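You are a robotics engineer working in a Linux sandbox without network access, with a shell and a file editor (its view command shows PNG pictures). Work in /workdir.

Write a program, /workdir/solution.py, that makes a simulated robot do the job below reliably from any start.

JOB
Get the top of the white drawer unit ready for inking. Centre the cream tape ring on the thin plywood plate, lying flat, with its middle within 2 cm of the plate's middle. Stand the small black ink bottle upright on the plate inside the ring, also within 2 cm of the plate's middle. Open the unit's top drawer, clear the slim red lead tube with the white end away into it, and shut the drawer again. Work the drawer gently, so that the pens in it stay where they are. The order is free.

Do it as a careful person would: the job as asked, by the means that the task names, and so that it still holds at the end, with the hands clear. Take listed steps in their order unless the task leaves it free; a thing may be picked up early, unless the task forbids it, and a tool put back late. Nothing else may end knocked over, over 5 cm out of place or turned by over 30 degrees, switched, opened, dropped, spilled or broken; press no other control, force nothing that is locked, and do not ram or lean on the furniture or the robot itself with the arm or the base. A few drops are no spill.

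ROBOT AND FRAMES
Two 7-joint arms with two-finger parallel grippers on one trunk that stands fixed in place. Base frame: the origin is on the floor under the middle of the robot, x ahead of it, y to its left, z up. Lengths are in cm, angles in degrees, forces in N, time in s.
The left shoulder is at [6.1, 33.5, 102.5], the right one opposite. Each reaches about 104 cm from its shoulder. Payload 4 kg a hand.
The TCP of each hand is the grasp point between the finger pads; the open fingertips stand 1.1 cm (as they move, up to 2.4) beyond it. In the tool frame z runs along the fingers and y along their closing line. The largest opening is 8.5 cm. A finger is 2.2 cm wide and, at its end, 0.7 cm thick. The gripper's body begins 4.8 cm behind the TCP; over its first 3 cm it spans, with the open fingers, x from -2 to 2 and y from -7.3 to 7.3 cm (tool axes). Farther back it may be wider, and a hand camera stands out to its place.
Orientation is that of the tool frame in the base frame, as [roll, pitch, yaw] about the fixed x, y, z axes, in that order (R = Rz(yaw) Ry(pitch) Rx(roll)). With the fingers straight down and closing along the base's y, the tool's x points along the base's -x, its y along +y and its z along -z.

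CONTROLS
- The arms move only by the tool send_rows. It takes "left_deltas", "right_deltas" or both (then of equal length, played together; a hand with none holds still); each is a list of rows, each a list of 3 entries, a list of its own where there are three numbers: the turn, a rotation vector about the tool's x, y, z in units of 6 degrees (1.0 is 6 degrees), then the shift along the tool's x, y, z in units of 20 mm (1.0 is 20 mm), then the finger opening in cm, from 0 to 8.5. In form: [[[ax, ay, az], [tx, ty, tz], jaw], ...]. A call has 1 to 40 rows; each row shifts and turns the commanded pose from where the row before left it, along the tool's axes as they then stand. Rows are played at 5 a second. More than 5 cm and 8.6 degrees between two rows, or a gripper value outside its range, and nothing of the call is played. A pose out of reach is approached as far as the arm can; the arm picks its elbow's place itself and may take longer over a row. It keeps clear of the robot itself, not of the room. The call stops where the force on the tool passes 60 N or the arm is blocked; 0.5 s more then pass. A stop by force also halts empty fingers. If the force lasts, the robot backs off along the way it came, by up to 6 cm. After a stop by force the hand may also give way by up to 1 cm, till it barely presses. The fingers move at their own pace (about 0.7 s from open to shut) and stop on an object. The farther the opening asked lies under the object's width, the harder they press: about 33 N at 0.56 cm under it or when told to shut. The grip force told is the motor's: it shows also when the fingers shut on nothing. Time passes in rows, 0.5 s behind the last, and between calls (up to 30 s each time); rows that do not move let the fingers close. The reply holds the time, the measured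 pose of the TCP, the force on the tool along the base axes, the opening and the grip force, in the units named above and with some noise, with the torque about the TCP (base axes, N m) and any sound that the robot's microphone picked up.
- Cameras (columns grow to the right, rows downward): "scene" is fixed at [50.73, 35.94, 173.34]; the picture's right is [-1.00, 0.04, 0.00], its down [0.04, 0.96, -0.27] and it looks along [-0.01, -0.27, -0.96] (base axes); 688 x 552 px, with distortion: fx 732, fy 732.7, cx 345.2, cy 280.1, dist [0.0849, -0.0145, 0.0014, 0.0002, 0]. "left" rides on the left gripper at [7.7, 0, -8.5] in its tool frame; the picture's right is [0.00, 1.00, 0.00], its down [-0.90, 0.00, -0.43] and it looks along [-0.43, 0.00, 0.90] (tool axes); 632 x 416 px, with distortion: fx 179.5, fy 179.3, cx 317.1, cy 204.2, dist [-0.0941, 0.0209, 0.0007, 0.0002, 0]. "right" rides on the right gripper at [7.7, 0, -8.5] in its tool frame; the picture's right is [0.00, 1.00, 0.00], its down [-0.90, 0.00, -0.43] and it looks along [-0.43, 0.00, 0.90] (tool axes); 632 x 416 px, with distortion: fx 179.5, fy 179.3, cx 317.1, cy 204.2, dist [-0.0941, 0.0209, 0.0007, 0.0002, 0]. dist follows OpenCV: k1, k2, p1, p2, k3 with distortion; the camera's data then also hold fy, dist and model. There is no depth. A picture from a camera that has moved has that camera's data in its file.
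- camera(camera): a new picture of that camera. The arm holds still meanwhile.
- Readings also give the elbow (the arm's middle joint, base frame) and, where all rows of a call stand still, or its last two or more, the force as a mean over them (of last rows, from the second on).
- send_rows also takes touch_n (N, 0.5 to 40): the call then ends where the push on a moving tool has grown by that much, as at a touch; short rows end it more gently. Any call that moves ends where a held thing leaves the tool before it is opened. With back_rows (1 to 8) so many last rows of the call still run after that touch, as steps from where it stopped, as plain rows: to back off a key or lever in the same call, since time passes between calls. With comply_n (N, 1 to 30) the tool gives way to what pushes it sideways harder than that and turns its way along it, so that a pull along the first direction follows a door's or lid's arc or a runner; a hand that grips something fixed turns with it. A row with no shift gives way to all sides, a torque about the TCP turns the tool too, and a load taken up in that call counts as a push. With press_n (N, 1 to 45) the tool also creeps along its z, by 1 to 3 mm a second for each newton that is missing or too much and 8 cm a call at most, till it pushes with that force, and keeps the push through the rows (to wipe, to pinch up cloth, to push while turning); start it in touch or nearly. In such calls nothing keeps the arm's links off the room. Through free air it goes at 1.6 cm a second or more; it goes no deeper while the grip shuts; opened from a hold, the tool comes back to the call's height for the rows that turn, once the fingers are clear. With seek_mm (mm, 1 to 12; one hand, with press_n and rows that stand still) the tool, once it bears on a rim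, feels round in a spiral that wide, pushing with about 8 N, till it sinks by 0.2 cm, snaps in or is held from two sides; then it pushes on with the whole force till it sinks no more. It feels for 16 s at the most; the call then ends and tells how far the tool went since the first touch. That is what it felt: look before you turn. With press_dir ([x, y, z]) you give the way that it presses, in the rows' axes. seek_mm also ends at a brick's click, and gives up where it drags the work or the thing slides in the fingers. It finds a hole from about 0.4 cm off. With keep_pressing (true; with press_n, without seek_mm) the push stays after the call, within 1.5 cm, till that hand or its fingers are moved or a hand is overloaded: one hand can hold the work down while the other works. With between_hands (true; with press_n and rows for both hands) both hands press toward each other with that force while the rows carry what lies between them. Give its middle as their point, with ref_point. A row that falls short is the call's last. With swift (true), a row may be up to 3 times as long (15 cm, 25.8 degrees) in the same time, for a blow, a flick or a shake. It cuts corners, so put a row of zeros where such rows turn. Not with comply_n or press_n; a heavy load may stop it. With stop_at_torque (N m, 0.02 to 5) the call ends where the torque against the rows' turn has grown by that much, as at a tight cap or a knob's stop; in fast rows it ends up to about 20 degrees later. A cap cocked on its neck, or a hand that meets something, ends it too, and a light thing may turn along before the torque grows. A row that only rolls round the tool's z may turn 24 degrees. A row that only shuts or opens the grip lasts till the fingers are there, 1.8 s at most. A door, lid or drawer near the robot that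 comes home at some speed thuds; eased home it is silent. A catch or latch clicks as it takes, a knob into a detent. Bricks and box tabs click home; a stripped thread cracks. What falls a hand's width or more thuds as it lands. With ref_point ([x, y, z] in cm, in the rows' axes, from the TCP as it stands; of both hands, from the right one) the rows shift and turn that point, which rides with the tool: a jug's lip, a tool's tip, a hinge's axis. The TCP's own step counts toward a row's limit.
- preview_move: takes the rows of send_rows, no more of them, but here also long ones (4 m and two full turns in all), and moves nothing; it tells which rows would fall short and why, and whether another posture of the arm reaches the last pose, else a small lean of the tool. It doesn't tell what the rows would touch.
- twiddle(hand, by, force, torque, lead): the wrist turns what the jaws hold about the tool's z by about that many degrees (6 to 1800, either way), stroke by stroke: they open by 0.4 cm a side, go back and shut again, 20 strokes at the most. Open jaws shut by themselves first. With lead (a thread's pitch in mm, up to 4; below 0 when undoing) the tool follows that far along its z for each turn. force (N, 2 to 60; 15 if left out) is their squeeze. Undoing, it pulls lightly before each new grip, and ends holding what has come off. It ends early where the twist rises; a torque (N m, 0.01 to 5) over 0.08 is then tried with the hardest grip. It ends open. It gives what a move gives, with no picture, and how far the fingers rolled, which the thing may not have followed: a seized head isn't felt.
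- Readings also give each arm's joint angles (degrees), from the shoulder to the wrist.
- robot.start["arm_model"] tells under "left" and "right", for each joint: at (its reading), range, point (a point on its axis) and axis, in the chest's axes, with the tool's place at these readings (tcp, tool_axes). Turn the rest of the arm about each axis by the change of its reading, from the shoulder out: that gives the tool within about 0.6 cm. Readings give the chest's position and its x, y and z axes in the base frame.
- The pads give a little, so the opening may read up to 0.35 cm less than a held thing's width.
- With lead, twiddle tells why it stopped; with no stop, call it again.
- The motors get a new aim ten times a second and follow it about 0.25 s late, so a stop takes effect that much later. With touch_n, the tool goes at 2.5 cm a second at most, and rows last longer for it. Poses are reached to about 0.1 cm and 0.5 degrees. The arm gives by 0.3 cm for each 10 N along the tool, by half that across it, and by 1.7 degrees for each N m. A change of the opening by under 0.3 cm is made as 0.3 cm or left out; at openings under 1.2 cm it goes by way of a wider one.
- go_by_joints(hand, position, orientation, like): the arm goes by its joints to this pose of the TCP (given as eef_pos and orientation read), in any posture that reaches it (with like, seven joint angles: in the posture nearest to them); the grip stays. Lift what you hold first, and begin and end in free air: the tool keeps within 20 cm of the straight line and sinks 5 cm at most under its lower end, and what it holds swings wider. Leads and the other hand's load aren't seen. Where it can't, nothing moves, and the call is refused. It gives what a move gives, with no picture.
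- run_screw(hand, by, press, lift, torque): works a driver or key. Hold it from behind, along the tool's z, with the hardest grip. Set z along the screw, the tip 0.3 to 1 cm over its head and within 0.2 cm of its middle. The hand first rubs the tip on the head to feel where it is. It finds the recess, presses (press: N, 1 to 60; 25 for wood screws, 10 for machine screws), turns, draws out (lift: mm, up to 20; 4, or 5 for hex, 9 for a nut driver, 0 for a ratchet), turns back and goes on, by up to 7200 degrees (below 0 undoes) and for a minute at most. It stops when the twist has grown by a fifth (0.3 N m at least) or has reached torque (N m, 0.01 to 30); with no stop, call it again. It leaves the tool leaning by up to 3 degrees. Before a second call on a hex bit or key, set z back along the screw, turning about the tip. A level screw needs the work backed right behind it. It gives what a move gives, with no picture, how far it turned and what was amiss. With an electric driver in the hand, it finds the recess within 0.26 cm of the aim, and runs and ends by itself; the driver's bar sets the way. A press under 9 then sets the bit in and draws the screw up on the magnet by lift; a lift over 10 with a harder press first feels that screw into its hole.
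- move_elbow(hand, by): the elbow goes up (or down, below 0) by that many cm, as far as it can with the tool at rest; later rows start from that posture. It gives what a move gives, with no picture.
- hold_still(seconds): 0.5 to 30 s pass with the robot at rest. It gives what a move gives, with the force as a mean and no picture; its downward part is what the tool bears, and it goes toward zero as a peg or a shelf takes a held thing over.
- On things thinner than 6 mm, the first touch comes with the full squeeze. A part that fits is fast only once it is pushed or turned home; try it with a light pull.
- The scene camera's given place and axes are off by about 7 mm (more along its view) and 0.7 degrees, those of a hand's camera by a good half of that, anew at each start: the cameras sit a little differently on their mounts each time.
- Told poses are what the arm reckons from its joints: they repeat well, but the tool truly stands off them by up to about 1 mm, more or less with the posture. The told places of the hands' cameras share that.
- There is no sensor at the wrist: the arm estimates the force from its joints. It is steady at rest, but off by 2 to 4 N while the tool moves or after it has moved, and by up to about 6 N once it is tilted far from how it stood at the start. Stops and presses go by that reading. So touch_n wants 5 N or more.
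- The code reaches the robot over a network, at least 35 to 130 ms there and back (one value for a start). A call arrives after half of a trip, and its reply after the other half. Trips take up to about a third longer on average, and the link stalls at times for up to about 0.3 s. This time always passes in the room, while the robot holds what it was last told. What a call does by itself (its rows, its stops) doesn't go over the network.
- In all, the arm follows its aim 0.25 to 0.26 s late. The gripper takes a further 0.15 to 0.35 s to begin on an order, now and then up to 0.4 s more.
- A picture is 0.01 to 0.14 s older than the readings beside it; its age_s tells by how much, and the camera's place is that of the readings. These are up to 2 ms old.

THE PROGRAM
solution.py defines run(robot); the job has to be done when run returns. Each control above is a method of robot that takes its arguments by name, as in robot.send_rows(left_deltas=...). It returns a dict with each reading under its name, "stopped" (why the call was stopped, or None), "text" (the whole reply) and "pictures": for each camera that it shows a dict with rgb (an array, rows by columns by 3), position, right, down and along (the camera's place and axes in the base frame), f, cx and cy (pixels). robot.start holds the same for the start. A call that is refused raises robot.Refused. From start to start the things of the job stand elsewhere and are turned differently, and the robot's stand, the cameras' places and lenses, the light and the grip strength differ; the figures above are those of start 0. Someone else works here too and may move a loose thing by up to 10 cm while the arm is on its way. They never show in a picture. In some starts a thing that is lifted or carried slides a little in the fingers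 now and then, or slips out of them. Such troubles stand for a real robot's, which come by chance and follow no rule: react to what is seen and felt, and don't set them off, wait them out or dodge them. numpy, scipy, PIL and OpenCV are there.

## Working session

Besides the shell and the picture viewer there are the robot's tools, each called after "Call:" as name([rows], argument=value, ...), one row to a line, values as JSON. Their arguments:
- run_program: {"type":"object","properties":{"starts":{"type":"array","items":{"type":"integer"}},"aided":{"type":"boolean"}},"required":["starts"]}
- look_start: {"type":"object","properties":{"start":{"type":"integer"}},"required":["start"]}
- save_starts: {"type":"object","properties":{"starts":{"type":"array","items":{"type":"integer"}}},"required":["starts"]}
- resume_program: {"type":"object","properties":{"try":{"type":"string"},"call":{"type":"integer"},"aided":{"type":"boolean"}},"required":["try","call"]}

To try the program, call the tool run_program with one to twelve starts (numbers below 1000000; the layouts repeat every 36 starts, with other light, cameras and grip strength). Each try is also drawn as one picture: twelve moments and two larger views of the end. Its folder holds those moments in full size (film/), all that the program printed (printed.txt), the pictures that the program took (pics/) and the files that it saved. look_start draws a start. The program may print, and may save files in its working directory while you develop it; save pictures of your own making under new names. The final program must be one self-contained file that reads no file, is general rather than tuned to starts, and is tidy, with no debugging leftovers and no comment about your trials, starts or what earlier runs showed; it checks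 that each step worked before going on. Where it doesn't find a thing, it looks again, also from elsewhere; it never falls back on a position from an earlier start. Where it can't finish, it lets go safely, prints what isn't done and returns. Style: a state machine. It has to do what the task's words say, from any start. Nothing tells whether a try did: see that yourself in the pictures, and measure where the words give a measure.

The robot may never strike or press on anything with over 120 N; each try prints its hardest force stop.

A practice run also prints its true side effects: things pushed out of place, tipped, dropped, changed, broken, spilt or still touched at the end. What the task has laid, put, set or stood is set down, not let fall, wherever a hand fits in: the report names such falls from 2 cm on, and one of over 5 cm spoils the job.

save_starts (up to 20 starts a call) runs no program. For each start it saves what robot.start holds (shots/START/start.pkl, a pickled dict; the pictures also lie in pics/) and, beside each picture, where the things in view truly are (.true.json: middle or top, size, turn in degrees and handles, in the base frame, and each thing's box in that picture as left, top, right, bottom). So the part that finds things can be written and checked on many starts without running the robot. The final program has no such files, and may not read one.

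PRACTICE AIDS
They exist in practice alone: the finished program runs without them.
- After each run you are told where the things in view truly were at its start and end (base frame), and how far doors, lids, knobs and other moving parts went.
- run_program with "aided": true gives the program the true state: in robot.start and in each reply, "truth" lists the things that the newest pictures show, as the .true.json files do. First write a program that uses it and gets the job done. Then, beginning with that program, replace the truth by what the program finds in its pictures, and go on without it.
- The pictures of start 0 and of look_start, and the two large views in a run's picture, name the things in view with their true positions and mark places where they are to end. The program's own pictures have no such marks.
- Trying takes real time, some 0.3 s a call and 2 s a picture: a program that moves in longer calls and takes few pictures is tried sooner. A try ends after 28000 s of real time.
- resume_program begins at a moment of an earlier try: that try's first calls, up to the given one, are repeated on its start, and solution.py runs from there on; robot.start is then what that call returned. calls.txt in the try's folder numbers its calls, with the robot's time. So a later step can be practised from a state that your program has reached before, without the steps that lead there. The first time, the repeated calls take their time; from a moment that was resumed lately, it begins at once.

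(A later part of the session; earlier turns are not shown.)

```bash
cd /workdir/dev; cat src/a_head.py src/b_arm.py
```

```text
"""Get the top of the white drawer unit ready for inking.

A state machine (class Job) centres the tape ring on the plate, stands the ink bottle in
the ring and puts the red lead tube away in the top drawer. It finds the unit and the
things in its pictures, plans every stroke for whichever arm does it best, looks again
just before it grips and checks each step before the next.

Lengths are in cm and angles in degrees; joint angles are in radians. Places are in the
unit's frame: the origin is on the floor under the middle of the top's front edge, x runs
to the back, y to the left and z up.
"""
import itertools
from collections import Counter, namedtuple
from enum import Enum, auto

import cv2
import numpy as np
from scipy.optimize import least_squares
from scipy.spatial.transform import Rotation

# ---------------------------------------------------------------------------- dimensions

TOP_Z, TOP_DEPTH, TOP_HALF_WIDTH = 70.0, 58.1, 18.0
BAR_X, BAR_Z, BAR_WIDTH, BAR_HALF_LENGTH = -2.7, 61.7, 0.9, 7.6     # handle of the shut drawer
FRONT_THICKNESS, FRONT_TOP_Z, FRONT_HALF_WIDTH = 1.8, 68.3, 16.0
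FLOOR_Z, FLOOR_HALF_WIDTH, WALL_TOP_Z = 58.8, 14.2, 66.5            # inside the drawer
PLATE_LENGTH, PLATE_WIDTH, PLATE_HEIGHT = 16.0, 11.0, 0.4
RING_RADIUS, RING_BORE, RING_HEIGHT = 3.8, 2.6, 1.9
BOTTLE_RADIUS, BOTTLE_HEIGHT = 1.6, 7.0
BOTTLE_PROFILE = [(1.53, 0.1), (1.56, 4.4), (1.02, 5.4), (1.02, 6.85)]      # radius, height
TUBE_RED, TUBE_WIDTH, TUBE_HEIGHT = 11.4, 1.6, 0.9
TUBE_LENGTH = TUBE_RED + 2 * 1.6        # with room for the white end on either side
FULL_GAP, PAD_HALF_WIDTH = 8.5, 1.1

DRAWER_TRAVEL = 22.0        # room for the tube and the hand that holds it
HOVER, NEAR = 9.0, 4.5      # the hand looks from these distances behind its grip
SIDES = ("left", "right")


class Setback(Exception):
    """A step did not work; the state machine recovers and looks again."""


# ------------------------------------------------------------------------------ geometry

def pose(position=(0, 0, 0), **turns):
    """A 4 x 4 pose at the position, turned about its own axes in the order given."""
    T = np.eye(4)
    T[:3, 3] = position
    for axis, angle in turns.items():
        T[:3, :3] = T[:3, :3] @ Rotation.from_euler(axis, angle, degrees=True).as_matrix()
    return T


def tool_pose(position, heading, tilt):
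    """Fingers tilted from straight down toward the heading, the camera on the far side."""
    return pose(position, z=heading, y=-tilt, x=180)


def raised(T, height):
    return pose((0, 0, height)) @ T


def backed(T, distance):
    return T @ pose((0, 0, -distance))


def apply(T, points):
    """Points (m x 3) carried by one pose or by each of a stack of poses."""
    return np.asarray(points) @ np.swapaxes(T[..., :3, :3], -1, -2) + T[..., None, :3, 3]


def offset(a, b):
    """The shift and the rotation vector (in a's axes) from pose a to pose b."""
    return b[:3, 3] - a[:3, 3], Rotation.from_matrix(a[:3, :3].T @ b[:3, :3]).as_rotvec(degrees=True)


def between(a, b, shares):
    """Poses on the straight way from a to b."""
    shift, turn = offset(a, b)
    poses = np.tile(a, (len(shares), 1, 1))
    poses[:, :3, 3] += np.outer(shares, shift)
    poses[:, :3, :3] = a[:3, :3] @ Rotation.from_rotvec(np.outer(shares, turn), degrees=True).as_matrix()
    return poses


def norm(v):
    return np.linalg.norm(v, axis=-1)


def direction(heading):
    return np.stack([np.cos(np.radians(heading)), np.sin(np.radians(heading))], axis=-1)


def bearing(v):
    return np.degrees(np.arctan2(v[1], v[0]))


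def grid(*axes):
    """All combinations of the axes' values, one in each row."""
    return np.stack(np.meshgrid(*axes, indexing="ij"), axis=-1).reshape(-1, len(axes))


def solid(xy, yaw, half_sizes, heights, rounding=0.0):
    """An upright prism: a rectangle, grown by the rounding, between two heights."""
    return [*xy[:2], *direction(yaw), *half_sizes, rounding, *heights]


def box(xs, ys, heights, rounding=0.0, frame=np.eye(4)):
    middle = apply(frame, [[np.mean(xs), np.mean(ys), 0]])[0]
    return solid(middle, bearing(frame[:, 0]), (np.ptp(xs) / 2, np.ptp(ys) / 2), heights, rounding)


def clearance(centres, radii, solids):
    """The least gap between the solids and the spheres (last axis of centres: x, y, z)."""
    x, y, cos, sin, half_x, half_y, rounding, low, high = np.array(solids).T
    dx, dy, z = centres[..., :1] - x, centres[..., 1:2] - y, centres[..., 2:]
    u, v = np.abs(dx * cos + dy * sin) - half_x, np.abs(dy * cos - dx * sin) - half_y
    flat = np.hypot(np.maximum(u, 0), np.maximum(v, 0)) + np.minimum(np.maximum(u, v), 0) - rounding
    upright = np.maximum(low - z, z - high)
    gaps = np.hypot(np.maximum(flat, 0), np.maximum(upright, 0)) + np.minimum(np.maximum(flat, upright), 0)
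    return (gaps.min(axis=-1) - radii).min(axis=-1)


def furniture(base):
    """The unit, the furniture beside it and the robot's stand; base is the robot's frame."""
    return [
        box((0, TOP_DEPTH), (-TOP_HALF_WIDTH, TOP_HALF_WIDTH), (0, TOP_Z)),
        box((-3.5, 0), (-16.5, 16.5), (0, 57.3)),                   # lower drawers, if ajar
        box((-7, 0), (-8.5, 8.5), (0, 52)),                         # their handles
        box((5.1, 65), (25.5, 70), (0, 135), rounding=1.7),         # wire rack with its posts
        box((5, 65), (45, 70), (0, 170)),                           # boxes on the rack
        box((-25, 65), (72, 150), (0, 84)),                         # desk beyond the rack
        box((-21, 70), (-150, -27), (0, 72)),                       # drawing board
        box((-10, 70), (-150, -26), (0, 81)),                       # things on the board
        box((-1, 60), (-30, -19.3), (0, 81)),                       # drafting arm
        box((-16, 16), (-51, 51), (0, 75), frame=base),             # the robot's table
        box((-5, -5), (0, 0), (0, 200), rounding=5, frame=base),    # its mast
        box((-100, -30), (-150, 150), (0, 200), frame=base),        # unseen space behind it
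        box((-200, 200), (-200, 200), (166, 200)),                  # and overhead
    ]


def drawer_solids(travel):
    """The top drawer, pulled out that far."""
    xs = (-travel, 0.0)
    return [
        box((-travel, FRONT_THICKNESS - travel), (-FRONT_HALF_WIDTH, FRONT_HALF_WIDTH), (57, FRONT_TOP_Z)),
        box(xs, (-FRONT_HALF_WIDTH, FRONT_HALF_WIDTH), (57, FLOOR_Z)),
        box(xs, (FLOOR_HALF_WIDTH, FRONT_HALF_WIDTH), (57, WALL_TOP_Z)),
        box(xs, (-FRONT_HALF_WIDTH, -FLOOR_HALF_WIDTH), (57, WALL_TOP_Z)),
    ]


# ------------------------------------------------------------------------- the robot's body

def fingertip(gap):
    """How far the fingertips stand beyond the TCP; they swing forward as they shut."""
    return min(2.4, np.sqrt(5.715 ** 2 - (gap / 2 - 0.55) ** 2) - 3.25)


def hand_spheres(gap):
    """Spheres (x, y, z, radius) in the tool's frame that enclose the gripper and its camera."""
    pad, tip, share = gap / 2, fingertip(gap), gap / FULL_GAP
    knee = np.array([0.6, pad + 2.3, tip - 5.2, 1.3])
    knuckle = np.array([0.6, 5.5 + 0.7 * share, -6.3 - 2.4 * share, 1.5])
    finger = np.array([
        [PAD_HALF_WIDTH, pad, tip, 0], [PAD_HALF_WIDTH, pad + 0.7, tip, 0],
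        [0.75, pad + 0.4, tip - 1.1, 0.5], [0.6, pad + 0.7, tip - 2.5, 0.8],
        [0.5, pad + 1.1, tip - 3.8, 1.1], knee, (knee + knuckle) / 2, knuckle,
        [1.1, pad / 2 + 1.3, -5.4, 1.3]])
    body = np.array([
        [0, 1.9, -7.6, 2.8], [-5, 1, -9.3, 1.3], [-5, 1, -11.4, 1.3], [6.2, 2.8, -16, 3.6]])
    axis = [[0, 0, -7.4, 2.8], [0, 0, -11.5, 4.4], [0, 0, -14.5, 4.6], [0, 0, -18.5, 5.0], [8.3, 0, -9.9, 3.1]]
    return np.vstack([finger * [x, y, 1, 1] for x in (1, -1) for y in (1, -1)]
                     + [body, body * [1, -1, 1, 1], axis])


class Arm:
    """Kinematics of one arm, for stacks of postures (n x 7)."""

    # Spheres along the links: from joint, to joint, share of the way, radius with a margin.
    LINKS = np.array([
        [1, 3, 0.25, 7.3], [1, 3, 0.45, 6.5], [1, 3, 0.65, 6.8], [1, 3, 0.83, 7.8], [3, 5, 0, 8.6],
        [3, 5, 0.22, 7.6], [3, 5, 0.42, 6.3], [3, 5, 0.6, 5.8], [3, 5, 0.8, 6.6], [5, 6, 0, 7.3],
        [5, 6, 0.45, 6.0]])
    FIRST_LOWER = 7         # from this sphere on, a link can meet the arm's own column

    def __init__(self, side, start):
        model, chest = start["arm_model"][side], np.array(start["chest axes"])
        origin = np.array(start["chest position"])
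        self.side = side
        self.base = np.eye(4)
        self.given = np.radians(model["at"])
        self.low, self.high = np.radians(model["range"]).T
        self.points = model["point"] @ chest + origin
        self.axes = model["axis"] @ chest
        self.axes /= norm(self.axes)[:, None]
        self.skews = np.cross(np.eye(3), self.axes[:, None, :])
        self.tool = pose(model["tcp"] @ chest + origin)
        self.tool[:3, :3] = Rotation.from_matrix((model["tool_axes"] @ chest).T).as_matrix()
        self.straight, points, axes = (part[0] for part in self.forward(np.zeros(7)))
        self.signs = np.sign(axes.sum(axis=1))
        self.upper, self.fore, self.hand = np.diff([*points[1::2, 2], self.straight[2, 3]])

    @property
    def shoulder(self):
        return apply(self.base, self.points[1:2])[0]

    def column(self):
        return solid(self.shoulder, 0, (0, 0), (0, self.shoulder[2] + 6), rounding=6.5)

    def forward(self, q):
        """The tool's pose and each joint's point and axis."""
        angles = (np.atleast_2d(q) - self.given)[..., None, None]
        T = np.zeros(angles.shape[:2] + (4, 4))
        R = T[..., :3, :3]
        R[:] = np.eye(3) + np.sin(angles) * self.skews + (1 - np.cos(angles)) * (self.skews @ self.skews)
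        T[..., :3, 3] = self.points - (R @ self.points[..., None])[..., 0]
        T[..., 3, 3] = 1
        for i in range(7):
            T[:, i] = (T[:, i - 1] if i else self.base) @ T[:, i]
        points = (R @ self.points[..., None])[..., 0] + T[..., :3, 3]
        return T[:, 6] @ self.tool, points, (R @ self.axes[..., None])[..., 0]

    def step(self, q, target, rounds=2):
        """Least joint motion to a nearby pose, as the robot's own controller makes it."""
        for _ in range(rounds):
            T, points, axes = self.forward(q)
            J = np.concatenate([np.cross(axes, T[:, None, :3, 3] - points) / 100, axes], axis=2)
            error = np.hstack([(target[:3, 3] - T[:, :3, 3]) / 100,
                               np.cross(T[:, :3, :3], target[:3, :3], axis=-2).sum(axis=2) / 2])
            q = q + (J @ np.linalg.solve(np.swapaxes(J, 1, 2) @ J + 1e-5 * np.eye(6), error[..., None]))[..., 0]
        return q

    def reaches(self, target):
        span = norm(target[:3, 3] - self.hand * target[:3, 2] - self.shoulder)
        return 26 < span < self.upper + self.fore - 0.3

    def postures(self, target):
        """Postures for a pose within reach, the elbow swung to many places."""
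        line = target[:3, 3] - self.hand * target[:3, 2] - self.shoulder
        span = norm(line)
        line = line / span
        aside = np.cross([0, 0, 1], line) / norm(line[:2])
        out = direction(np.arange(-108, 109, 12)) @ [np.cross(line, aside), aside]
        lean = np.arccos((self.upper ** 2 + span ** 2 - self.fore ** 2) / (2 * self.upper * span))
        bend = np.arccos((span ** 2 - self.upper ** 2 - self.fore ** 2) / (2 * self.upper * self.fore))
        along, hinge = np.cos(lean) * line + np.sin(lean) * out, np.cross(out, line)
        upper = Rotation.from_matrix(np.stack([np.cross(hinge, along), hinge, along], axis=2))
        fore = upper * Rotation.from_euler("y", bend)
        hand = Rotation.from_matrix(target[:3, :3] @ self.straight[:3, :3].T)
        shoulder, wrist = (self.both_branches(turn) for turn in (
            Rotation.from_matrix(self.base[:3, :3]).inv() * upper, fore.inv() * hand))
        q = np.vstack([np.c_[s, np.full(len(s), bend), w] for s in shoulder for w in wrist]) * self.signs
        return self.step((q + np.pi) % (2 * np.pi) - np.pi, target, rounds=4)

    @staticmethod
    def both_branches(turn):
        """The two sets of roll, bend and roll angles that make the turn."""
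        M = turn.as_matrix()
        angles = np.c_[np.arctan2(M[:, 1, 2], M[:, 0, 2]), np.arccos(np.clip(M[:, 2, 2], -1, 1)),
                       np.arctan2(M[:, 2, 1], -M[:, 2, 0])]
        return angles, angles * [1, -1, 1] + [np.pi, 0, np.pi]

    def joint_room(self, q):
        """Degrees left to the nearest joint stop."""
        return np.degrees(np.minimum(q - self.low, self.high - q).min(axis=-1))

    def link_spheres(self, points):
        first, last = self.LINKS[:, :2].astype(int).T
        share = self.LINKS[:, 2:3]
        return (1 - share) * points[:, first] + share * points[:, last], self.LINKS[:, 3]

    def spheres(self, q, gap):
        """Centres and radii of the spheres that enclose links and hand."""
        T, points, _ = self.forward(q)
        hand, (centres, radii) = hand_spheres(gap), self.link_spheres(points)
        return np.hstack([centres, apply(T, hand[:, :3])]), np.r_[radii, hand[:, 3]]

    def gap_to(self, solids, centres, radii):
        """The least gap of the arm's spheres to the solids and to its own column."""
        lower = slice(self.FIRST_LOWER, None)
        return np.minimum(clearance(centres, radii, solids),
                          clearance(centres[:, lower], radii[lower], [self.column()]))


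# ------------------------------------------------------------------------------ planning

# A straight stretch of a stroke: where it ends, the finger gap on the way, what is to be
# kept clear of, and spheres (tool frame) for the thing that is carried.
Leg = namedtuple("Leg", "pose gap solids load", defaults=[np.zeros((0, 4))])
Plan = namedtuple("Plan", "cost arm choice postures")


def leg_poses(start, leg):
    shift, turn = offset(start, leg.pose)
    count = int(max(norm(shift) / 2.0, norm(turn) / 8.0)) + 1
    return between(start, leg.pose, np.linspace(0, 1, count + 1))


def hand_fits(legs, give=0.0):
    """Whether the hand and its load stay clear all along the legs."""
    for before, leg in zip(legs[:1] + legs, legs):
        spheres = np.vstack([hand_spheres(leg.gap), leg.load])
        centres = apply(leg_poses(before.pose, leg), spheres[:, :3])
        if clearance(centres, spheres[:, 3], leg.solids).min() < -give:
            return False
    return True


def follow(arm, q, legs, give=0.0):
    """Follow the legs from each posture. Gives the best one's cost and its way, or None.

    q is a pair: the postures and a cost for each. give relaxes the margins.
    """
    q, cost = q
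    way, strain = q[None], np.zeros(len(q))
    for before, leg in zip(legs[:1] + legs, legs):
        for target in leg_poses(before.pose, leg):
            q = arm.step(way[-1], target)
            T, points, _ = arm.forward(q)
            gap, room = arm.gap_to(leg.solids, *arm.link_spheres(points)), arm.joint_room(q)
            stride = np.abs(q - way[-1]).max(axis=1)
            strain = np.maximum(strain, np.maximum(1 - gap / 4, 0) + np.maximum(1 - room / 20, 0))
            keep = ((gap > -give) & (room > 7 - 4 * give) & (stride < 0.45 + give)
                    & (np.abs(T - target).max(axis=(1, 2)) < 0.1))
            if not keep.any():
                return None
            way, strain = np.concatenate([way, q[None]])[:, keep], strain[keep]
            cost = (cost + 0.25 * stride)[keep]
    cost = cost + 2 * strain
    return cost.min(), way[:, cost.argmin()]


def best_plan(arms, postures, penalties, choices, make_legs):
    """The cheapest way to do one of the choices, which are pairs of cost and parameters."""
    best = None
    options = [(cost + penalties[side], side, choice) for cost, choice in choices for side in arms]
    for cost, side, choice in sorted(options, key=lambda option: option[0]):
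        if best and cost + 1.0 > best.cost:
            break
        arm = arms[side]
        legs = make_legs(arm, *choice)
        if not all(arm.reaches(leg.pose) for leg in legs) or not hand_fits(legs):
            continue
        q = arm.postures(legs[0].pose)
        travel = np.abs(q - postures[side]) * [1, 1, 1, 1, 1, 1, 0.5]
        costs = cost + 0.5 * travel.max(axis=1) + 0.15 * travel.sum(axis=1)
        hopeful = costs < (best.cost if best else np.inf)
        result = follow(arm, (q[hopeful], costs[hopeful]), legs) if hopeful.any() else None
        if result and (best is None or result[0] < best.cost):
            best = Plan(result[0], arm, choice, result[1])
    return best


def joint_line(a, b, stride=0.035):
    return np.linspace(a, b, int(np.abs(b - a).max() / stride) + 2)


def find_route(arm, start, goal, gap_at, rng):
    """Postures from start to goal with clear joint-space lines between them, or None.

    gap_at(q) gives the clearance. Near an end that is itself tight, less is accepted.
    """
    ends, end_gaps = np.array([start, goal]), gap_at(np.array([start, goal]))

    def clear_share(a, b):
        q = joint_line(a, b)
        needed = (end_gaps - 0.3 + 4 * norm(q[:, None] - ends)).min(axis=1).clip(max=1.5)
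        blocked = np.flatnonzero(gap_at(q) < needed)
        return (max(blocked[0] - 2, 0) / (len(q) - 1)) if len(blocked) else 1.0

    def grow(tree, target):
        way = min(tree, key=lambda way: norm(way[-1] - target))
        share = clear_share(way[-1], target)
        if share > 0:
            tree.append(way + [way[-1] + share * (target - way[-1])])
        return share

    route = [start, goal] if clear_share(start, goal) == 1 else None
    trees = [[start]], [[goal]]
    for attempt in range(0 if route else 1500):
        spread = 0.4 + attempt / 600
        one, other = trees[attempt % 2], trees[1 - attempt % 2]
        target = rng.uniform(np.maximum(ends.min(axis=0) - spread, arm.low + 0.1),
                             np.minimum(ends.max(axis=0) + spread, arm.high - 0.1))
        if grow(one, target) > 0 and grow(other, one[-1][-1]) == 1:
            route = trees[0][-1] + trees[1][-1][-2::-1]
            break
    if route is None:
        return None
    for _ in range(120 if len(route) > 2 else 0):
        i, j = np.sort(rng.choice(len(route) - 1, 2, replace=False))
        a, b = (route[k] + rng.random() * (route[k + 1] - route[k]) for k in (i, j))
        if clear_share(a, b) == 1:
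            route = route[:i + 1] + [a, b] + route[j + 1:]
    kept = [start]
    while len(route) > 1:
        skip = next(k for k in range(len(route) - 1, 0, -1) if k == 1 or clear_share(route[0], route[k]) == 1)
        route = route[skip:]
        kept.append(route[0])
    return kept


class Body:
    """The robot's controls in the unit's frame."""

    def __init__(self, robot):
        self.robot = robot
        self.reading = robot.start
        self.arms = {side: Arm(side, robot.start) for side in SIDES}
        self.asked = {side: min(FULL_GAP, robot.start[side + "_finger_gap"]) for side in SIDES}
        self.base = np.eye(4)
        self.rng = np.random.default_rng(0)

    def set_base(self, base):
        self.base = base
        for arm in self.arms.values():
            arm.base = base

    def tcp(self, side):
        roll, pitch, yaw = self.reading[side + "_orientation"]
        return self.base @ pose(self.reading[side + "_eef_pos"], z=yaw, y=pitch, x=roll)

    def joints(self, side):
        return np.radians(self.reading[side + "_joint angles"])

    def gap(self, side):
        return float(np.clip(self.reading[side + "_finger_gap"], 0, FULL_GAP))

    def spheres(self, side):
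        centres, radii = self.arms[side].spheres(self.joints(side), self.gap(side))
        return centres[0], radii

    def send(self, side, rows, **options):
        """Play the rows; gives the reason if they were stopped."""
        for first in range(0, len(rows), 40):
            try:
                self.reading = self.robot.send_rows(**{side + "_deltas": rows[first:first + 40]}, **options)
            except self.robot.Refused as refusal:
                raise Setback(f"a move was refused: {refusal}") from None
            if self.reading["stopped"]:
                return self.reading["stopped"]
        return None

    def move(self, side, target, pace=2.5, ease=True, **options):
        """Go straight to the pose, by about pace cm in a row at the fastest."""
        start = self.tcp(side)
        shift, turn = offset(start, target)
        count = int(max(norm(shift) / pace, norm(turn) / min(8, 5 * pace)) * (1.5 if ease else 1)) + 1
        shares = np.linspace(0, 1, count + 1)
        poses = between(start, target, shares ** 2 * (3 - 2 * shares) if ease else shares)
        rows = []
        for a, b in zip(poses, poses[1:]):
            shift, turn = offset(a, b)
            rows.append([(turn / 6).tolist(), (shift @ a[:3, :3] / 2).tolist(), self.asked[side]])
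        return self.send(side, rows, **options)

    def grip(self, side, gap):
        gap = float(np.clip(gap, 0, FULL_GAP))
        if abs(gap - self.asked[side]) > 0.1:
            self.asked[side] = gap
            self.send(side, [[[0, 0, 0], [0, 0, 0], gap]] * 2)

    def hop(self, side, goal):
        """Go along a joint-space line, in parts where the tool would swing out too far."""
        arm, start = self.arms[side], self.joints(side)
        poses = arm.forward(np.linspace(start, goal, 9))[0]
        track = poses[:, :3, 3]
        if (norm(track - np.linspace(track[0], track[-1], 9)).max() > 12
                or track[:, 2].min() < min(track[0, 2], track[-1, 2]) - 3):
            self.hop(side, (start + goal) / 2)
            self.hop(side, goal)
            return
        T = np.linalg.inv(self.base) @ poses[-1]
        yaw, pitch, roll = np.degrees([np.arctan2(T[1, 0], T[0, 0]), np.arcsin(np.clip(-T[2, 0], -1, 1)),
                                       np.arctan2(T[2, 1], T[2, 2])]).tolist()
        try:
            self.reading = self.robot.go_by_joints(hand=side, position=T[:3, 3].tolist(),
                                                   orientation=[roll, pitch, yaw], like=np.degrees(goal).tolist())
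        except self.robot.Refused as refusal:
            raise Setback(f"a move was refused: {refusal}") from None
        if self.reading["stopped"] or np.abs(self.joints(side) - goal).max() > 0.25:
            raise Setback(f"the {side} arm did not arrive: {self.reading['stopped']}")

    def route(self, side, goal, solids, mind_other_arm):
        arm = self.arms[side]
        other_centres, other_radii = self.spheres(other(side))

        def gap_at(q):
            centres, radii = arm.spheres(q, self.gap(side))
            gaps = arm.gap_to(solids, centres, radii)
            if mind_other_arm:
                gaps = np.minimum(gaps, sphere_gap(centres, radii, other_centres, other_radii) - 2)
            return gaps

        return find_route(arm, self.joints(side), goal, gap_at, self.rng)

    def travel(self, side, postures, solids):
        """Bring the arm to the first of the postures, with the other arm clear of them all."""
        route = self.route(side, postures[0], solids, mind_other_arm=False)
        if route is None:
            raise Setback(f"no clear way for the {side} arm")
        swept = np.vstack([joint_line(a, b, 0.15) for a, b in zip(route, route[1:])] + [postures[::2]])
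        centres, radii = self.arms[side].spheres(swept, FULL_GAP)
        if sphere_gap(centres, radii, *self.spheres(other(side))).min() < 3:
            self.park(other(side), solids, centres.reshape(-1, 3), np.tile(radii, len(centres)))
        for goal in route[1:]:
            self.hop(side, goal)

    def park(self, side, solids, busy_centres, busy_radii):
        """Fold the arm up somewhere clear of the busy space."""
        arm, now = self.arms[side], self.joints(side)
        q = np.array([[swing, lean, 0, bend, 0, min(180 - lean - bend, 100), np.degrees(now[6])]
                      for swing in range(-150, 151, 15) for lean in (0, -20) for bend in (125, 100, 75)])
        q = np.radians(q) * np.r_[arm.signs[:6], 1]
        centres, radii = arm.spheres(q, FULL_GAP)
        apart = np.array([sphere_gap(each, radii, busy_centres, busy_radii) for each in centres])
        cost = np.abs(q - now).max(axis=1) + 0.15 * np.maximum(15 - apart, 0)
        fit = np.flatnonzero((arm.gap_to(solids, centres, radii) > 2) & (apart > 4))
        for index in fit[np.argsort(cost[fit])][:3]:
            route = self.route(side, q[index], solids, mind_other_arm=True)
            if route:
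                for goal in route[1:]:
                    self.hop(side, goal)
                return
        raise Setback(f"the {side} arm cannot get out of the way")


def other(side):
    return SIDES[1 - SIDES.index(side)]


def sphere_gap(centres, radii, other_centres, other_radii):
    """The least gap between each set of spheres in a stack and another set."""
    return (norm(centres[..., None, :] - other_centres) - radii[:, None] - other_radii).min(axis=(-1, -2))
```

```bash
cd /workdir/dev; cat src/c_vision.py | head -420
```

```text
# -------------------------------------------------------------------------------- pictures

class View:
    """One picture, its camera's pose and the parts of it that the robot itself hides."""

    def __init__(self, camera, picture, body):
        self.camera = camera
        self.rgb = picture["rgb"].astype(np.float32)
        self.size = np.array(self.rgb.shape[1::-1])
        self.focal, self.middle = np.array([picture["f"], picture["fy"]]), np.array([picture["cx"], picture["cy"]])
        self.dist = np.array(picture["dist"], float)
        self.told = pose(picture["position"])
        self.told[:3, :3] = np.transpose([picture["right"], picture["down"], picture["along"]])
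        self.pose = body.base @ self.told
        self.open_hand = camera in SIDES and body.gap(camera) > FULL_GAP - 0.1
        self.on_tool = np.linalg.inv(body.tcp(camera)) @ self.pose if camera in SIDES else None
        logs = np.log(self.rgb + 8)
        logs[self.hidden_pixels(body)] = np.nan
        self.logs, self.white, self.top_colour = logs, logs.min(axis=2), np.zeros(3)

    @property
    def eye(self):
        return self.pose[:3, 3]

    def rays(self, pixels):
        """Unit rays in the camera's axes."""
        flat = cv2.undistortPointsIter(((pixels - self.middle) / self.focal)[:, None], np.eye(3), self.dist,
                                       None, None, (cv2.TERM_CRITERIA_COUNT, 30, 0))[:, 0]
        rays = np.c_[flat, np.ones(len(flat))]
        return rays / norm(rays)[:, None]

    def pixels(self, points):
        """Where the points show; those far outside the field get a place off the picture."""
        x, y, z = np.moveaxis(((points - self.eye) @ self.pose[:3, :3]).astype(np.float32), -1, 0)
        in_field = np.hypot(x, y) < z * 1.2 * norm(self.size / self.focal) / 2
        x, y = (np.where(in_field, value / np.maximum(z, 0.1), 0) for value in (x, y))
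        (k1, k2, p1, p2, k3), r2 = self.dist.tolist(), x * x + y * y
        gain = 1 + r2 * (k1 + r2 * (k2 + r2 * k3))
        bent = np.stack([x * gain + 2 * p1 * x * y + p2 * (r2 + 2 * x * x),
                         y * gain + 2 * p2 * x * y + p1 * (r2 + 2 * y * y)], axis=-1)
        return np.where(in_field[..., None], bent * self.focal + self.middle, -99)

    def colours(self, points):
        return sample(self.logs, self.pixels(points)) - self.top_colour

    def balance(self):
        """Take the lit part of the top as white; gives whether enough of it is in view."""
        colours = sample(self.logs, self.pixels(grid(np.arange(1, TOP_DEPTH), np.arange(-17, 18), [TOP_Z])))
        colours = colours[np.isfinite(colours[:, 0])]
        if len(colours) < 60 or self.eye[2] < TOP_Z + 7:
            return False
        self.top_colour = np.median(colours[colours[:, 2] >= np.median(colours[:, 2])], axis=0)
        return True

    def hidden_pixels(self, body):
        columns, rows = np.arange(2.0, self.size[0], 4), np.arange(2.0, self.size[1], 4)
        rays = self.rays(grid(rows, columns)[:, ::-1]) @ self.pose[:3, :3].T
        centres, radii = (np.concatenate(parts) for parts in zip(*map(body.spheres, SIDES)))
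        radii = radii + (1.0 if self.camera == "scene" else 0.3)
        lines = centres - self.eye
        outside = norm(lines) > radii + 1.5
        lines, radii = lines[outside], radii[outside]
        hidden = (rays @ lines.T > np.sqrt(norm(lines) ** 2 - radii ** 2)).any(axis=1)
        hidden = hidden.reshape(len(rows), len(columns)).astype(np.uint8)
        hidden = cv2.dilate(hidden, np.ones((3, 3), np.uint8))
        return cv2.resize(hidden, tuple(self.size.tolist()), interpolation=cv2.INTER_NEAREST) > 0


def sample(layer, pixels):
    """The layer's values at the pixels; NaN where nothing is known."""
    count = pixels[..., 0].size
    places = np.resize(pixels.astype(np.float32), (count // 4096 + 1, 4096, 2))
    values = cv2.remap(layer, places, None, cv2.INTER_LINEAR, borderValue=(np.nan,) * 4)
    return values.reshape(-1, *layer.shape[2:])[:count].reshape(pixels.shape[:-1] + layer.shape[2:])


# ------------------------------------------------------------------------ finding the unit

CORNERS = np.array([[0, TOP_HALF_WIDTH, TOP_Z], [0, -TOP_HALF_WIDTH, TOP_Z],
                    [TOP_DEPTH, -TOP_HALF_WIDTH, TOP_Z], [TOP_DEPTH, TOP_HALF_WIDTH, TOP_Z]])
EDGES = np.roll(CORNERS, -1, axis=0) - CORNERS      # front, right, back, left


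def search_top(views):
    """The best match for a white rectangle of the top's size whose front faces the robot.

    The views are still in the robot's frame. Gives the score and the unit's pose.
    """
    xs, ys = np.arange(15.0, 170), np.arange(-110.0, 110)
    depth, width = int(TOP_DEPTH), int(2 * TOP_HALF_WIDTH)
    best = 0.0, np.eye(4)
    for yaw in range(-120, 121, 3):
        points, score = apply(pose(z=yaw), grid(xs, ys, [TOP_Z])), 0
        for view in views:
            white = sample(view.white, view.pixels(points)).reshape(len(xs), len(ys))
            lit = np.nan_to_num(np.clip((white - np.nanpercentile(view.white[::8, ::8], 92) + 0.8) / 0.4, -1, 1))
            steps = [np.nan_to_num(np.clip(np.gradient(white, axis=axis) * 3, -1, 1)) for axis in (0, 1)]
            ends, flanks, face = (cv2.boxFilter(values, -1, size, anchor=(0, 0), normalize=False) for values, size in (
                (steps[0], (width, 1)), (steps[1], (1, depth)), (lit, (width, depth))))
            score = score + (2 * ends[:-depth, :-width] - ends[depth:, :-width] + flanks[:-depth, :-width]
                             - flanks[:-depth, width:] + face[:-depth, :-width] / 40)
        row, column = np.unravel_index(score.argmax(), score.shape)
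        if score.max() > best[0]:
            best = score.max(), pose(z=yaw) @ pose((xs[row], ys[column] + TOP_HALF_WIDTH, 0))
    return best


def edge_points(view, reach):
    """Where the top's outline shows within reach pixels of its place: edge numbers and rays."""
    edge, share = grid(range(4), np.linspace(0.03, 0.97, 28)).T
    edge = edge.astype(int)
    points = CORNERS[edge] + share[:, None] * EDGES[edge]
    along = EDGES[edge] / norm(EDGES[edge])[:, None]
    pixels = view.pixels(points)
    outward = (view.pixels(points + 0.2 * along) - pixels) @ [[0, 1], [-1, 0]]
    outward /= np.maximum(norm(outward), 1e-6)[:, None]
    offsets = np.arange(-reach - 2, reach + 3.1, 0.5)
    profiles = sample(view.white, pixels[:, None] + offsets[:, None] * outward[:, None])
    drops = 1 - np.exp(profiles[:, 4:] - profiles[:, :-4])
    first = np.argmax(drops > 0.13, axis=1)
    # Seen from straight above, the front edge merges with the drawer below it.
    slope = view.eye[0] / (view.eye[2] - TOP_Z)
    usable = ((edge > 0) | (abs(slope - 0.1) > 0.35)) & (first > 0) & (first < len(offsets) - 12)
    found = []
    for i in np.flatnonzero(usable):
        span = slice(first[i] + 1, first[i] + 11)
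        fall = np.maximum(-np.diff(np.exp(profiles[i, span])), 0) ** 2
        if np.isfinite(profiles[i, :span.stop]).all():
            found.append([edge[i], *pixels[i] + outward[i] * np.average(offsets[span][1:] - 0.25, weights=fall + 1e-9)])
    found = np.array(found).reshape(-1, 3)
    return found[:, 0].astype(int), view.rays(found[:, 1:]) if len(found) else found


def finger_middles(view, mount):
    """Points (camera's axes) that show halfway between the lower edges of the open pads."""
    spots, steps = grid([-PAD_HALF_WIDTH], [0], np.linspace(-1.8, 0.4, 6)), np.arange(-0.8, 0.81, 0.05)
    from_tool = np.linalg.inv(view.on_tool @ mount)
    across = np.multiply.outer(np.outer((-1, 1), FULL_GAP / 2 + steps), [0, 1, 0])
    bright = sample(view.rgb.mean(axis=2), view.pixels(apply(view.pose @ from_tool, spots[:, None, None] + across)))
    fall = np.maximum(-np.diff(bright), 0) ** 2 + 1e-9
    left, right = (fall @ steps[1:] / fall.sum(axis=2)).T
    sharp = (bright[..., :3].min(axis=2) > 1.8 * bright[..., -3:].max(axis=2)).all(axis=1)
    return apply(from_tool, spots + np.outer(right - left, [0, 0.5, 0]))[sharp]


class Calibration:
    """Fits the unit's pose and each camera's mounting error to the top's outline and the fingers."""

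    CAMERAS = ("scene",) + SIDES
    MOUNT = np.array([0.35, 0.35, 0.6, 0.3, 0.3, 0.3])      # usual error: shift, then turn
    SPREAD = np.r_[5, 5, 5, 1.8 * MOUNT, MOUNT, MOUNT]

    def __init__(self, unit):
        self.rough = unit
        self.values = np.zeros(len(self.SPREAD))
        self.outlines, self.fingers = [], []

    def base(self, values):
        """The robot's frame in the unit's frame."""
        return np.linalg.inv(self.rough @ pose((*values[:2], 0), z=values[2]))

    def mount(self, values, camera):
        shift, turn = values[3:].reshape(3, 2, 3)[self.CAMERAS.index(camera)]
        T = pose(shift)
        T[:3, :3] = cv2.Rodrigues(np.radians(turn))[0]
        return T

    def count(self, camera):
        return sum(outline[0] == camera for outline in self.outlines)

    def place(self, view):
        view.pose = self.base(self.values) @ view.told @ self.mount(self.values, view.camera)

    def misfits(self, values):
        """How far each point lies off its place, in about pixels."""
        base, mounts = self.base(values), {camera: self.mount(values, camera) for camera in self.CAMERAS}
        parts = [apply(on_tool @ mounts[camera], points)[:, 1].repeat(6) * 17
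                 for camera, on_tool, points in self.fingers]
        for camera, told, edge, rays in self.outlines:
            T = base @ told @ mounts[camera]
            normals = np.cross(CORNERS - T[:3, 3], EDGES)
            normals = normals / norm(normals)[:, None] @ T[:3, :3]
            parts.append((rays * normals[edge]).sum(axis=1) * (500 if camera == "scene" else 180))
        return np.concatenate(parts)

    def learn(self, views):
        """Add the views' outlines, sought ever more narrowly; gives how many points fit."""
        outlines, fingers = self.outlines, self.fingers
        for reach, slack in ((16, 2.0), (8, 1.0), (4, 0.5)):
            for view in views:
                self.place(view)
            new = [(view.camera, view.told, *edge_points(view, reach)) for view in views]
            self.outlines = outlines + new
            self.fingers = fingers + [(view.camera, view.on_tool, finger_middles(view, self.mount(self.values, view.camera)))
                                      for view in views if view.open_hand]

            def costs(values):
                misfits = self.misfits(values)
                return np.r_[np.sign(misfits) * np.sqrt(np.log1p((misfits / slack) ** 2)), values / self.SPREAD]

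            self.values = least_squares(costs, self.values, xtol=1e-3, ftol=1e-4).x
        for view in views:
            self.place(view)
        count = sum(len(edge) for _, _, edge, _ in new)
        return np.sum(np.abs(self.misfits(self.values)[::-1][:count]) < 1)


# ---------------------------------------------------------------------- finding the things

class Thing(namedtuple("Thing", "xy yaw base doubt lying")):
    """Where a thing is: its middle, its turn, the height it rests on, and how far that may be off."""

    @property
    def pose(self):
        return np.array([*self.xy, self.yaw, self.base])


def placed(local, poses):
    """Points or directions (m x 3) turned by the yaw of each pose (x, y, yaw, height)."""
    cos, sin = direction(poses[:, 2]).T[..., None]
    x, y, z = local.T
    return np.stack([cos * x - sin * y, sin * x + cos * y, z + 0 * cos], axis=-1)


def origins(poses):
    return poses[:, None, [0, 1, 3]]


def circle(count):
    return np.c_[direction(np.arange(count) * 360 / count), np.zeros(count)]


def slab_outline(length, width, height, counts):
    """Makes the outline of a flat box: points and outward normals for each pose."""
    sides = [grid(np.linspace(-0.9, 0.9, counts[0]), (-1, 1), [0]), grid((-1, 1), np.linspace(-0.7, 0.7, counts[1]), [0])]
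    local = np.vstack(sides) * [length / 2, width / 2, 0]
    outward = np.vstack([sides[0] * [0, 1, 0], sides[1] * [1, 0, 0]])

    def outline(eye, poses):
        points, normals = origins(poses) + placed(local, poses), placed(outward, poses)
        points[..., 2] += height * (((eye - points) * normals).sum(axis=-1) < 0)
        return points, normals
    return outline


def handle_outline(eye, poses):
    """Both flanks of the handle's bar and of its two posts."""
    bar = grid([BAR_X], np.linspace(-6.5, 6.5, 8), [0])
    posts = grid(BAR_X + np.array([0.8, 1.3, 1.8, 2.3]), (-BAR_HALF_LENGTH, BAR_HALF_LENGTH), [0])
    points = origins(poses) + np.vstack([bar, posts])
    across = np.cross(points - eye, np.repeat([[0, 1, 0], [1, 0, 0]], 8, axis=0))
    across = np.hstack([across, -across]) / np.tile(norm(across), 2)[..., None]
    return np.hstack([points, points]) + BAR_WIDTH / 2 * across, across


def ring_outline(eye, poses):
    """Both rims of the ring's upper face."""
    local = np.vstack([RING_RADIUS * circle(28), RING_BORE * circle(24)]) + [0, 0, RING_HEIGHT]
    return origins(poses) + local, np.vstack([circle(28), -circle(24)])[None]


def bottle_outline(lying, profile=None):
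    """Makes the bottle's silhouette: the outermost points of its rims, and its flanks."""
    profile = profile or BOTTLE_PROFILE
    frame = pose((-BOTTLE_HEIGHT / 2, 0, BOTTLE_RADIUS), y=90) if lying else np.eye(4)
    rims = apply(frame, np.vstack([radius * circle(24) + [0, 0, height] for radius, height in profile]))
    # Off the label: height, radius, and the least slant of the sight at which it stands free.
    heights = np.array([0.5, 3.4, 3.7, 4.0, 4.3, 5.8, 6.2, 6.6])
    radii = np.interp(heights, *np.transpose(profile)[::-1])
    slants = np.array([0.25, 0.25, 0.25, 0.25, 0.25, 0.8, 0.68, 0.6])
    sides, heights, radii, slants = (np.hstack(pair)[:, None] for pair in (
        (-np.ones(8), np.ones(8)), (heights,) * 2, (radii,) * 2, (slants,) * 2))

    def outline(eye, poses):
        lines = origins(poses) + placed(rims, poses) - eye
        ahead, axis = lines.mean(axis=1, keepdims=True), placed(frame[None, :3, 2], poses)
        ahead /= norm(ahead)[..., None]
        across = np.cross(ahead, axis) + 1e-9
        slant = norm(across)[..., None]
        across /= slant
        fan = circle(16)[:, :1] * across + circle(16)[:, 1:2] * np.cross(ahead, across)
        extents = (lines / (lines * ahead).sum(axis=-1, keepdims=True)) @ np.swapaxes(fan, 1, 2)
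        hull = eye + np.take_along_axis(lines, extents.argmax(axis=1)[..., None], axis=1)
        flanks = origins(poses) + placed(frame[None, :3, 3], poses) + heights * axis + sides * radii * across
        free = slant > slants
        return np.hstack([hull, np.where(free, flanks, hull)]), np.hstack([fan, np.where(free, sides * across, fan)])
    return outline


def ramp(values, low, high):
    return np.clip((values - low) / (high - low), 0, 1)


# Colours are logarithms of red, green and blue, less those of the white top.
def redness(colours):
    return colours[..., 0] - colours[..., 1]


def yellowness(colours):
    return colours[..., 1] - colours[..., 2]


def darkness(colours):
    return -colours.max(axis=-1)


def is_tan(colours):
    return ramp(yellowness(colours), 0.04, 0.1) * ramp(redness(colours), 0.45, 0.3)


def is_red(colours):
    return ramp(redness(colours) - np.abs(yellowness(colours)), 0.03, 0.13)


def is_black(colours):
    return ramp(darkness(colours), 0.8, 1.3) * ramp(colours[..., 0] - colours[..., 2], 0.5, 0.3)


def is_brass(colours):
    return ramp(colours[..., 0] - colours[..., 2], 0.1, 0.3) * ramp(darkness(colours), 0.3, 0.6)


def tan_step(inner, outer):
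    return yellowness(inner - outer) / 0.15


def cream_step(inner, outer):
    return np.maximum((inner - outer)[..., 2] / 0.2, yellowness(inner - outer) / 0.12)


def red_step(inner, outer):
    return redness(inner - outer) / 0.3


def dark_step(inner, outer):
    return darkness(inner - outer) / 0.6


def brass_step(inner, outer):
    return (outer - inner).mean(axis=-1) / 0.4


# What a thing looks like: its outline, its colour, the step that this colour makes across the
# outline and the score that it needs; how far from its middle the colour is sure to show, and
# the grid of places and turns to seek it on.
Model = namedtuple("Model", "outline colour step least core stride yaws", defaults=[0, 0, [0]])
MODELS = {
    "plate": Model(slab_outline(PLATE_LENGTH, PLATE_WIDTH, PLATE_HEIGHT, (14, 8)), is_tan, tan_step,
                   0.5, 4.5, 1.0, range(-90, 90, 9)),
    "ring": Model(ring_outline, is_tan, cream_step, 0.55, 3.2, 0.4),
    "tube": Model(slab_outline(TUBE_RED, TUBE_WIDTH, TUBE_HEIGHT, (12, 3)), is_red, red_step,
                  0.45, 0.6, 0.5, range(-90, 90, 6)),
    "bottle": Model(bottle_outline(lying=False), is_black, dark_step, 0.35, 1.4, 0.4),
    "lying bottle": Model(bottle_outline(lying=True), is_black, dark_step, 0.55, 1.5, 0.7, range(-180, 180, 15)),
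    "handle": Model(handle_outline, is_brass, brass_step, 0.35),
}
TOP = (0, TOP_DEPTH), (-TOP_HALF_WIDTH, TOP_HALF_WIDTH)
ANYWHERE = (-np.inf, np.inf), (-np.inf, np.inf)
LOYALTY = 0.1       # by this much a new place has to beat the known one


def match(view, model, poses, spacing, bounds):
    """How well the outline shows at each pose (0 to 1), and which share of it is in view.

    Only the part counts that is seen against the surface, which has the bounds in x and y.
    """
    points, normals = model.outline(view.eye, poses)
    inner, outer = (view.colours(points + side * spacing * normals) for side in (-1, 1))
    lines = points + spacing * normals - view.eye
    behind = view.eye[:2] + lines[..., :2] * (origins(poses)[..., 2:] - view.eye[2]) / lines[..., 2:]
    low, high = np.transpose(bounds)
    outer[((behind < low) | (behind > high)).any(axis=-1)] = np.nan
    steps = np.tanh(1.5 * model.step(inner, outer)) * model.colour(inner)
    share = np.isfinite(steps).mean(axis=1)
    return np.nan_to_num(steps).mean(axis=1) / np.maximum(share, 0.7), share


Sighting = namedtuple("Sighting", "score share pose distance")


def rate(view, model, spot, bounds):
    """The sighting of the model at one pose (x, y, yaw, height)."""
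    distance = norm(origins(spot[None])[0, 0] - view.eye)
    score, share = match(view, model, spot[None], np.clip(1.5 * distance / view.focal[0], 0.2, 0.45), bounds)
    return Sighting(score[0], share[0], spot, distance)


def locate(view, model, bounds, ground, known=None):
    """The best sighting of the model within the bounds.

    ground(xy) gives the heights that things rest on; known is the pose where it was before.
    """
    def resting(poses):
        return np.c_[poses, ground(poses[:, :2])]

    def refined(spot):
        pixel = norm(origins(spot[None])[0, 0] - view.eye) / view.focal[0]
        turns = np.array([-1, 0, 1]) * np.diff(model.yaws)[0] * 0.8 if len(model.yaws) > 1 else [0]
        steps = grid(*[np.array([-1, 0, 1]) * model.stride] * 2, turns)
        for scale in 0.6 * 0.75 ** np.arange(11):
            near = resting(spot[:3] + scale * steps)
            spot = near[match(view, model, near, max(scale * model.stride, 0.8 * pixel), bounds)[0].argmax()]
        return rate(view, model, spot, bounds)

    sightings = [Sighting(0.0, 0.0, np.zeros(4), np.inf)]
    if known is not None:
        again = refined(known)
        sightings.append(again._replace(score=again.score + LOYALTY))
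    spots = grid(*(np.arange(low + 0.5, high, model.stride) for low, high in bounds))
    probes = np.c_[spots, ground(spots) + 0.8][:, None] + model.core * circle(8)
    spots = spots[(model.colour(view.colours(probes)) > 0.5).sum(axis=1) >= 2]
    if len(spots):
        poses = resting(np.c_[np.repeat(spots, len(model.yaws), axis=0), np.tile(model.yaws, len(spots))])
        scores = np.concatenate([match(view, model, part, 0.8 * model.stride, bounds)[0]
                                 for part in np.array_split(poses, len(poses) // 2000 + 1)])
        for _ in range(5):
            best = poses[scores.argmax()]
            scores = np.where(norm(poses[:, :2] - best[:2]) < 0.9, -1, scores)
            sightings.append(refined(best))
    return max(sightings, key=lambda sighting: sighting.score)
```

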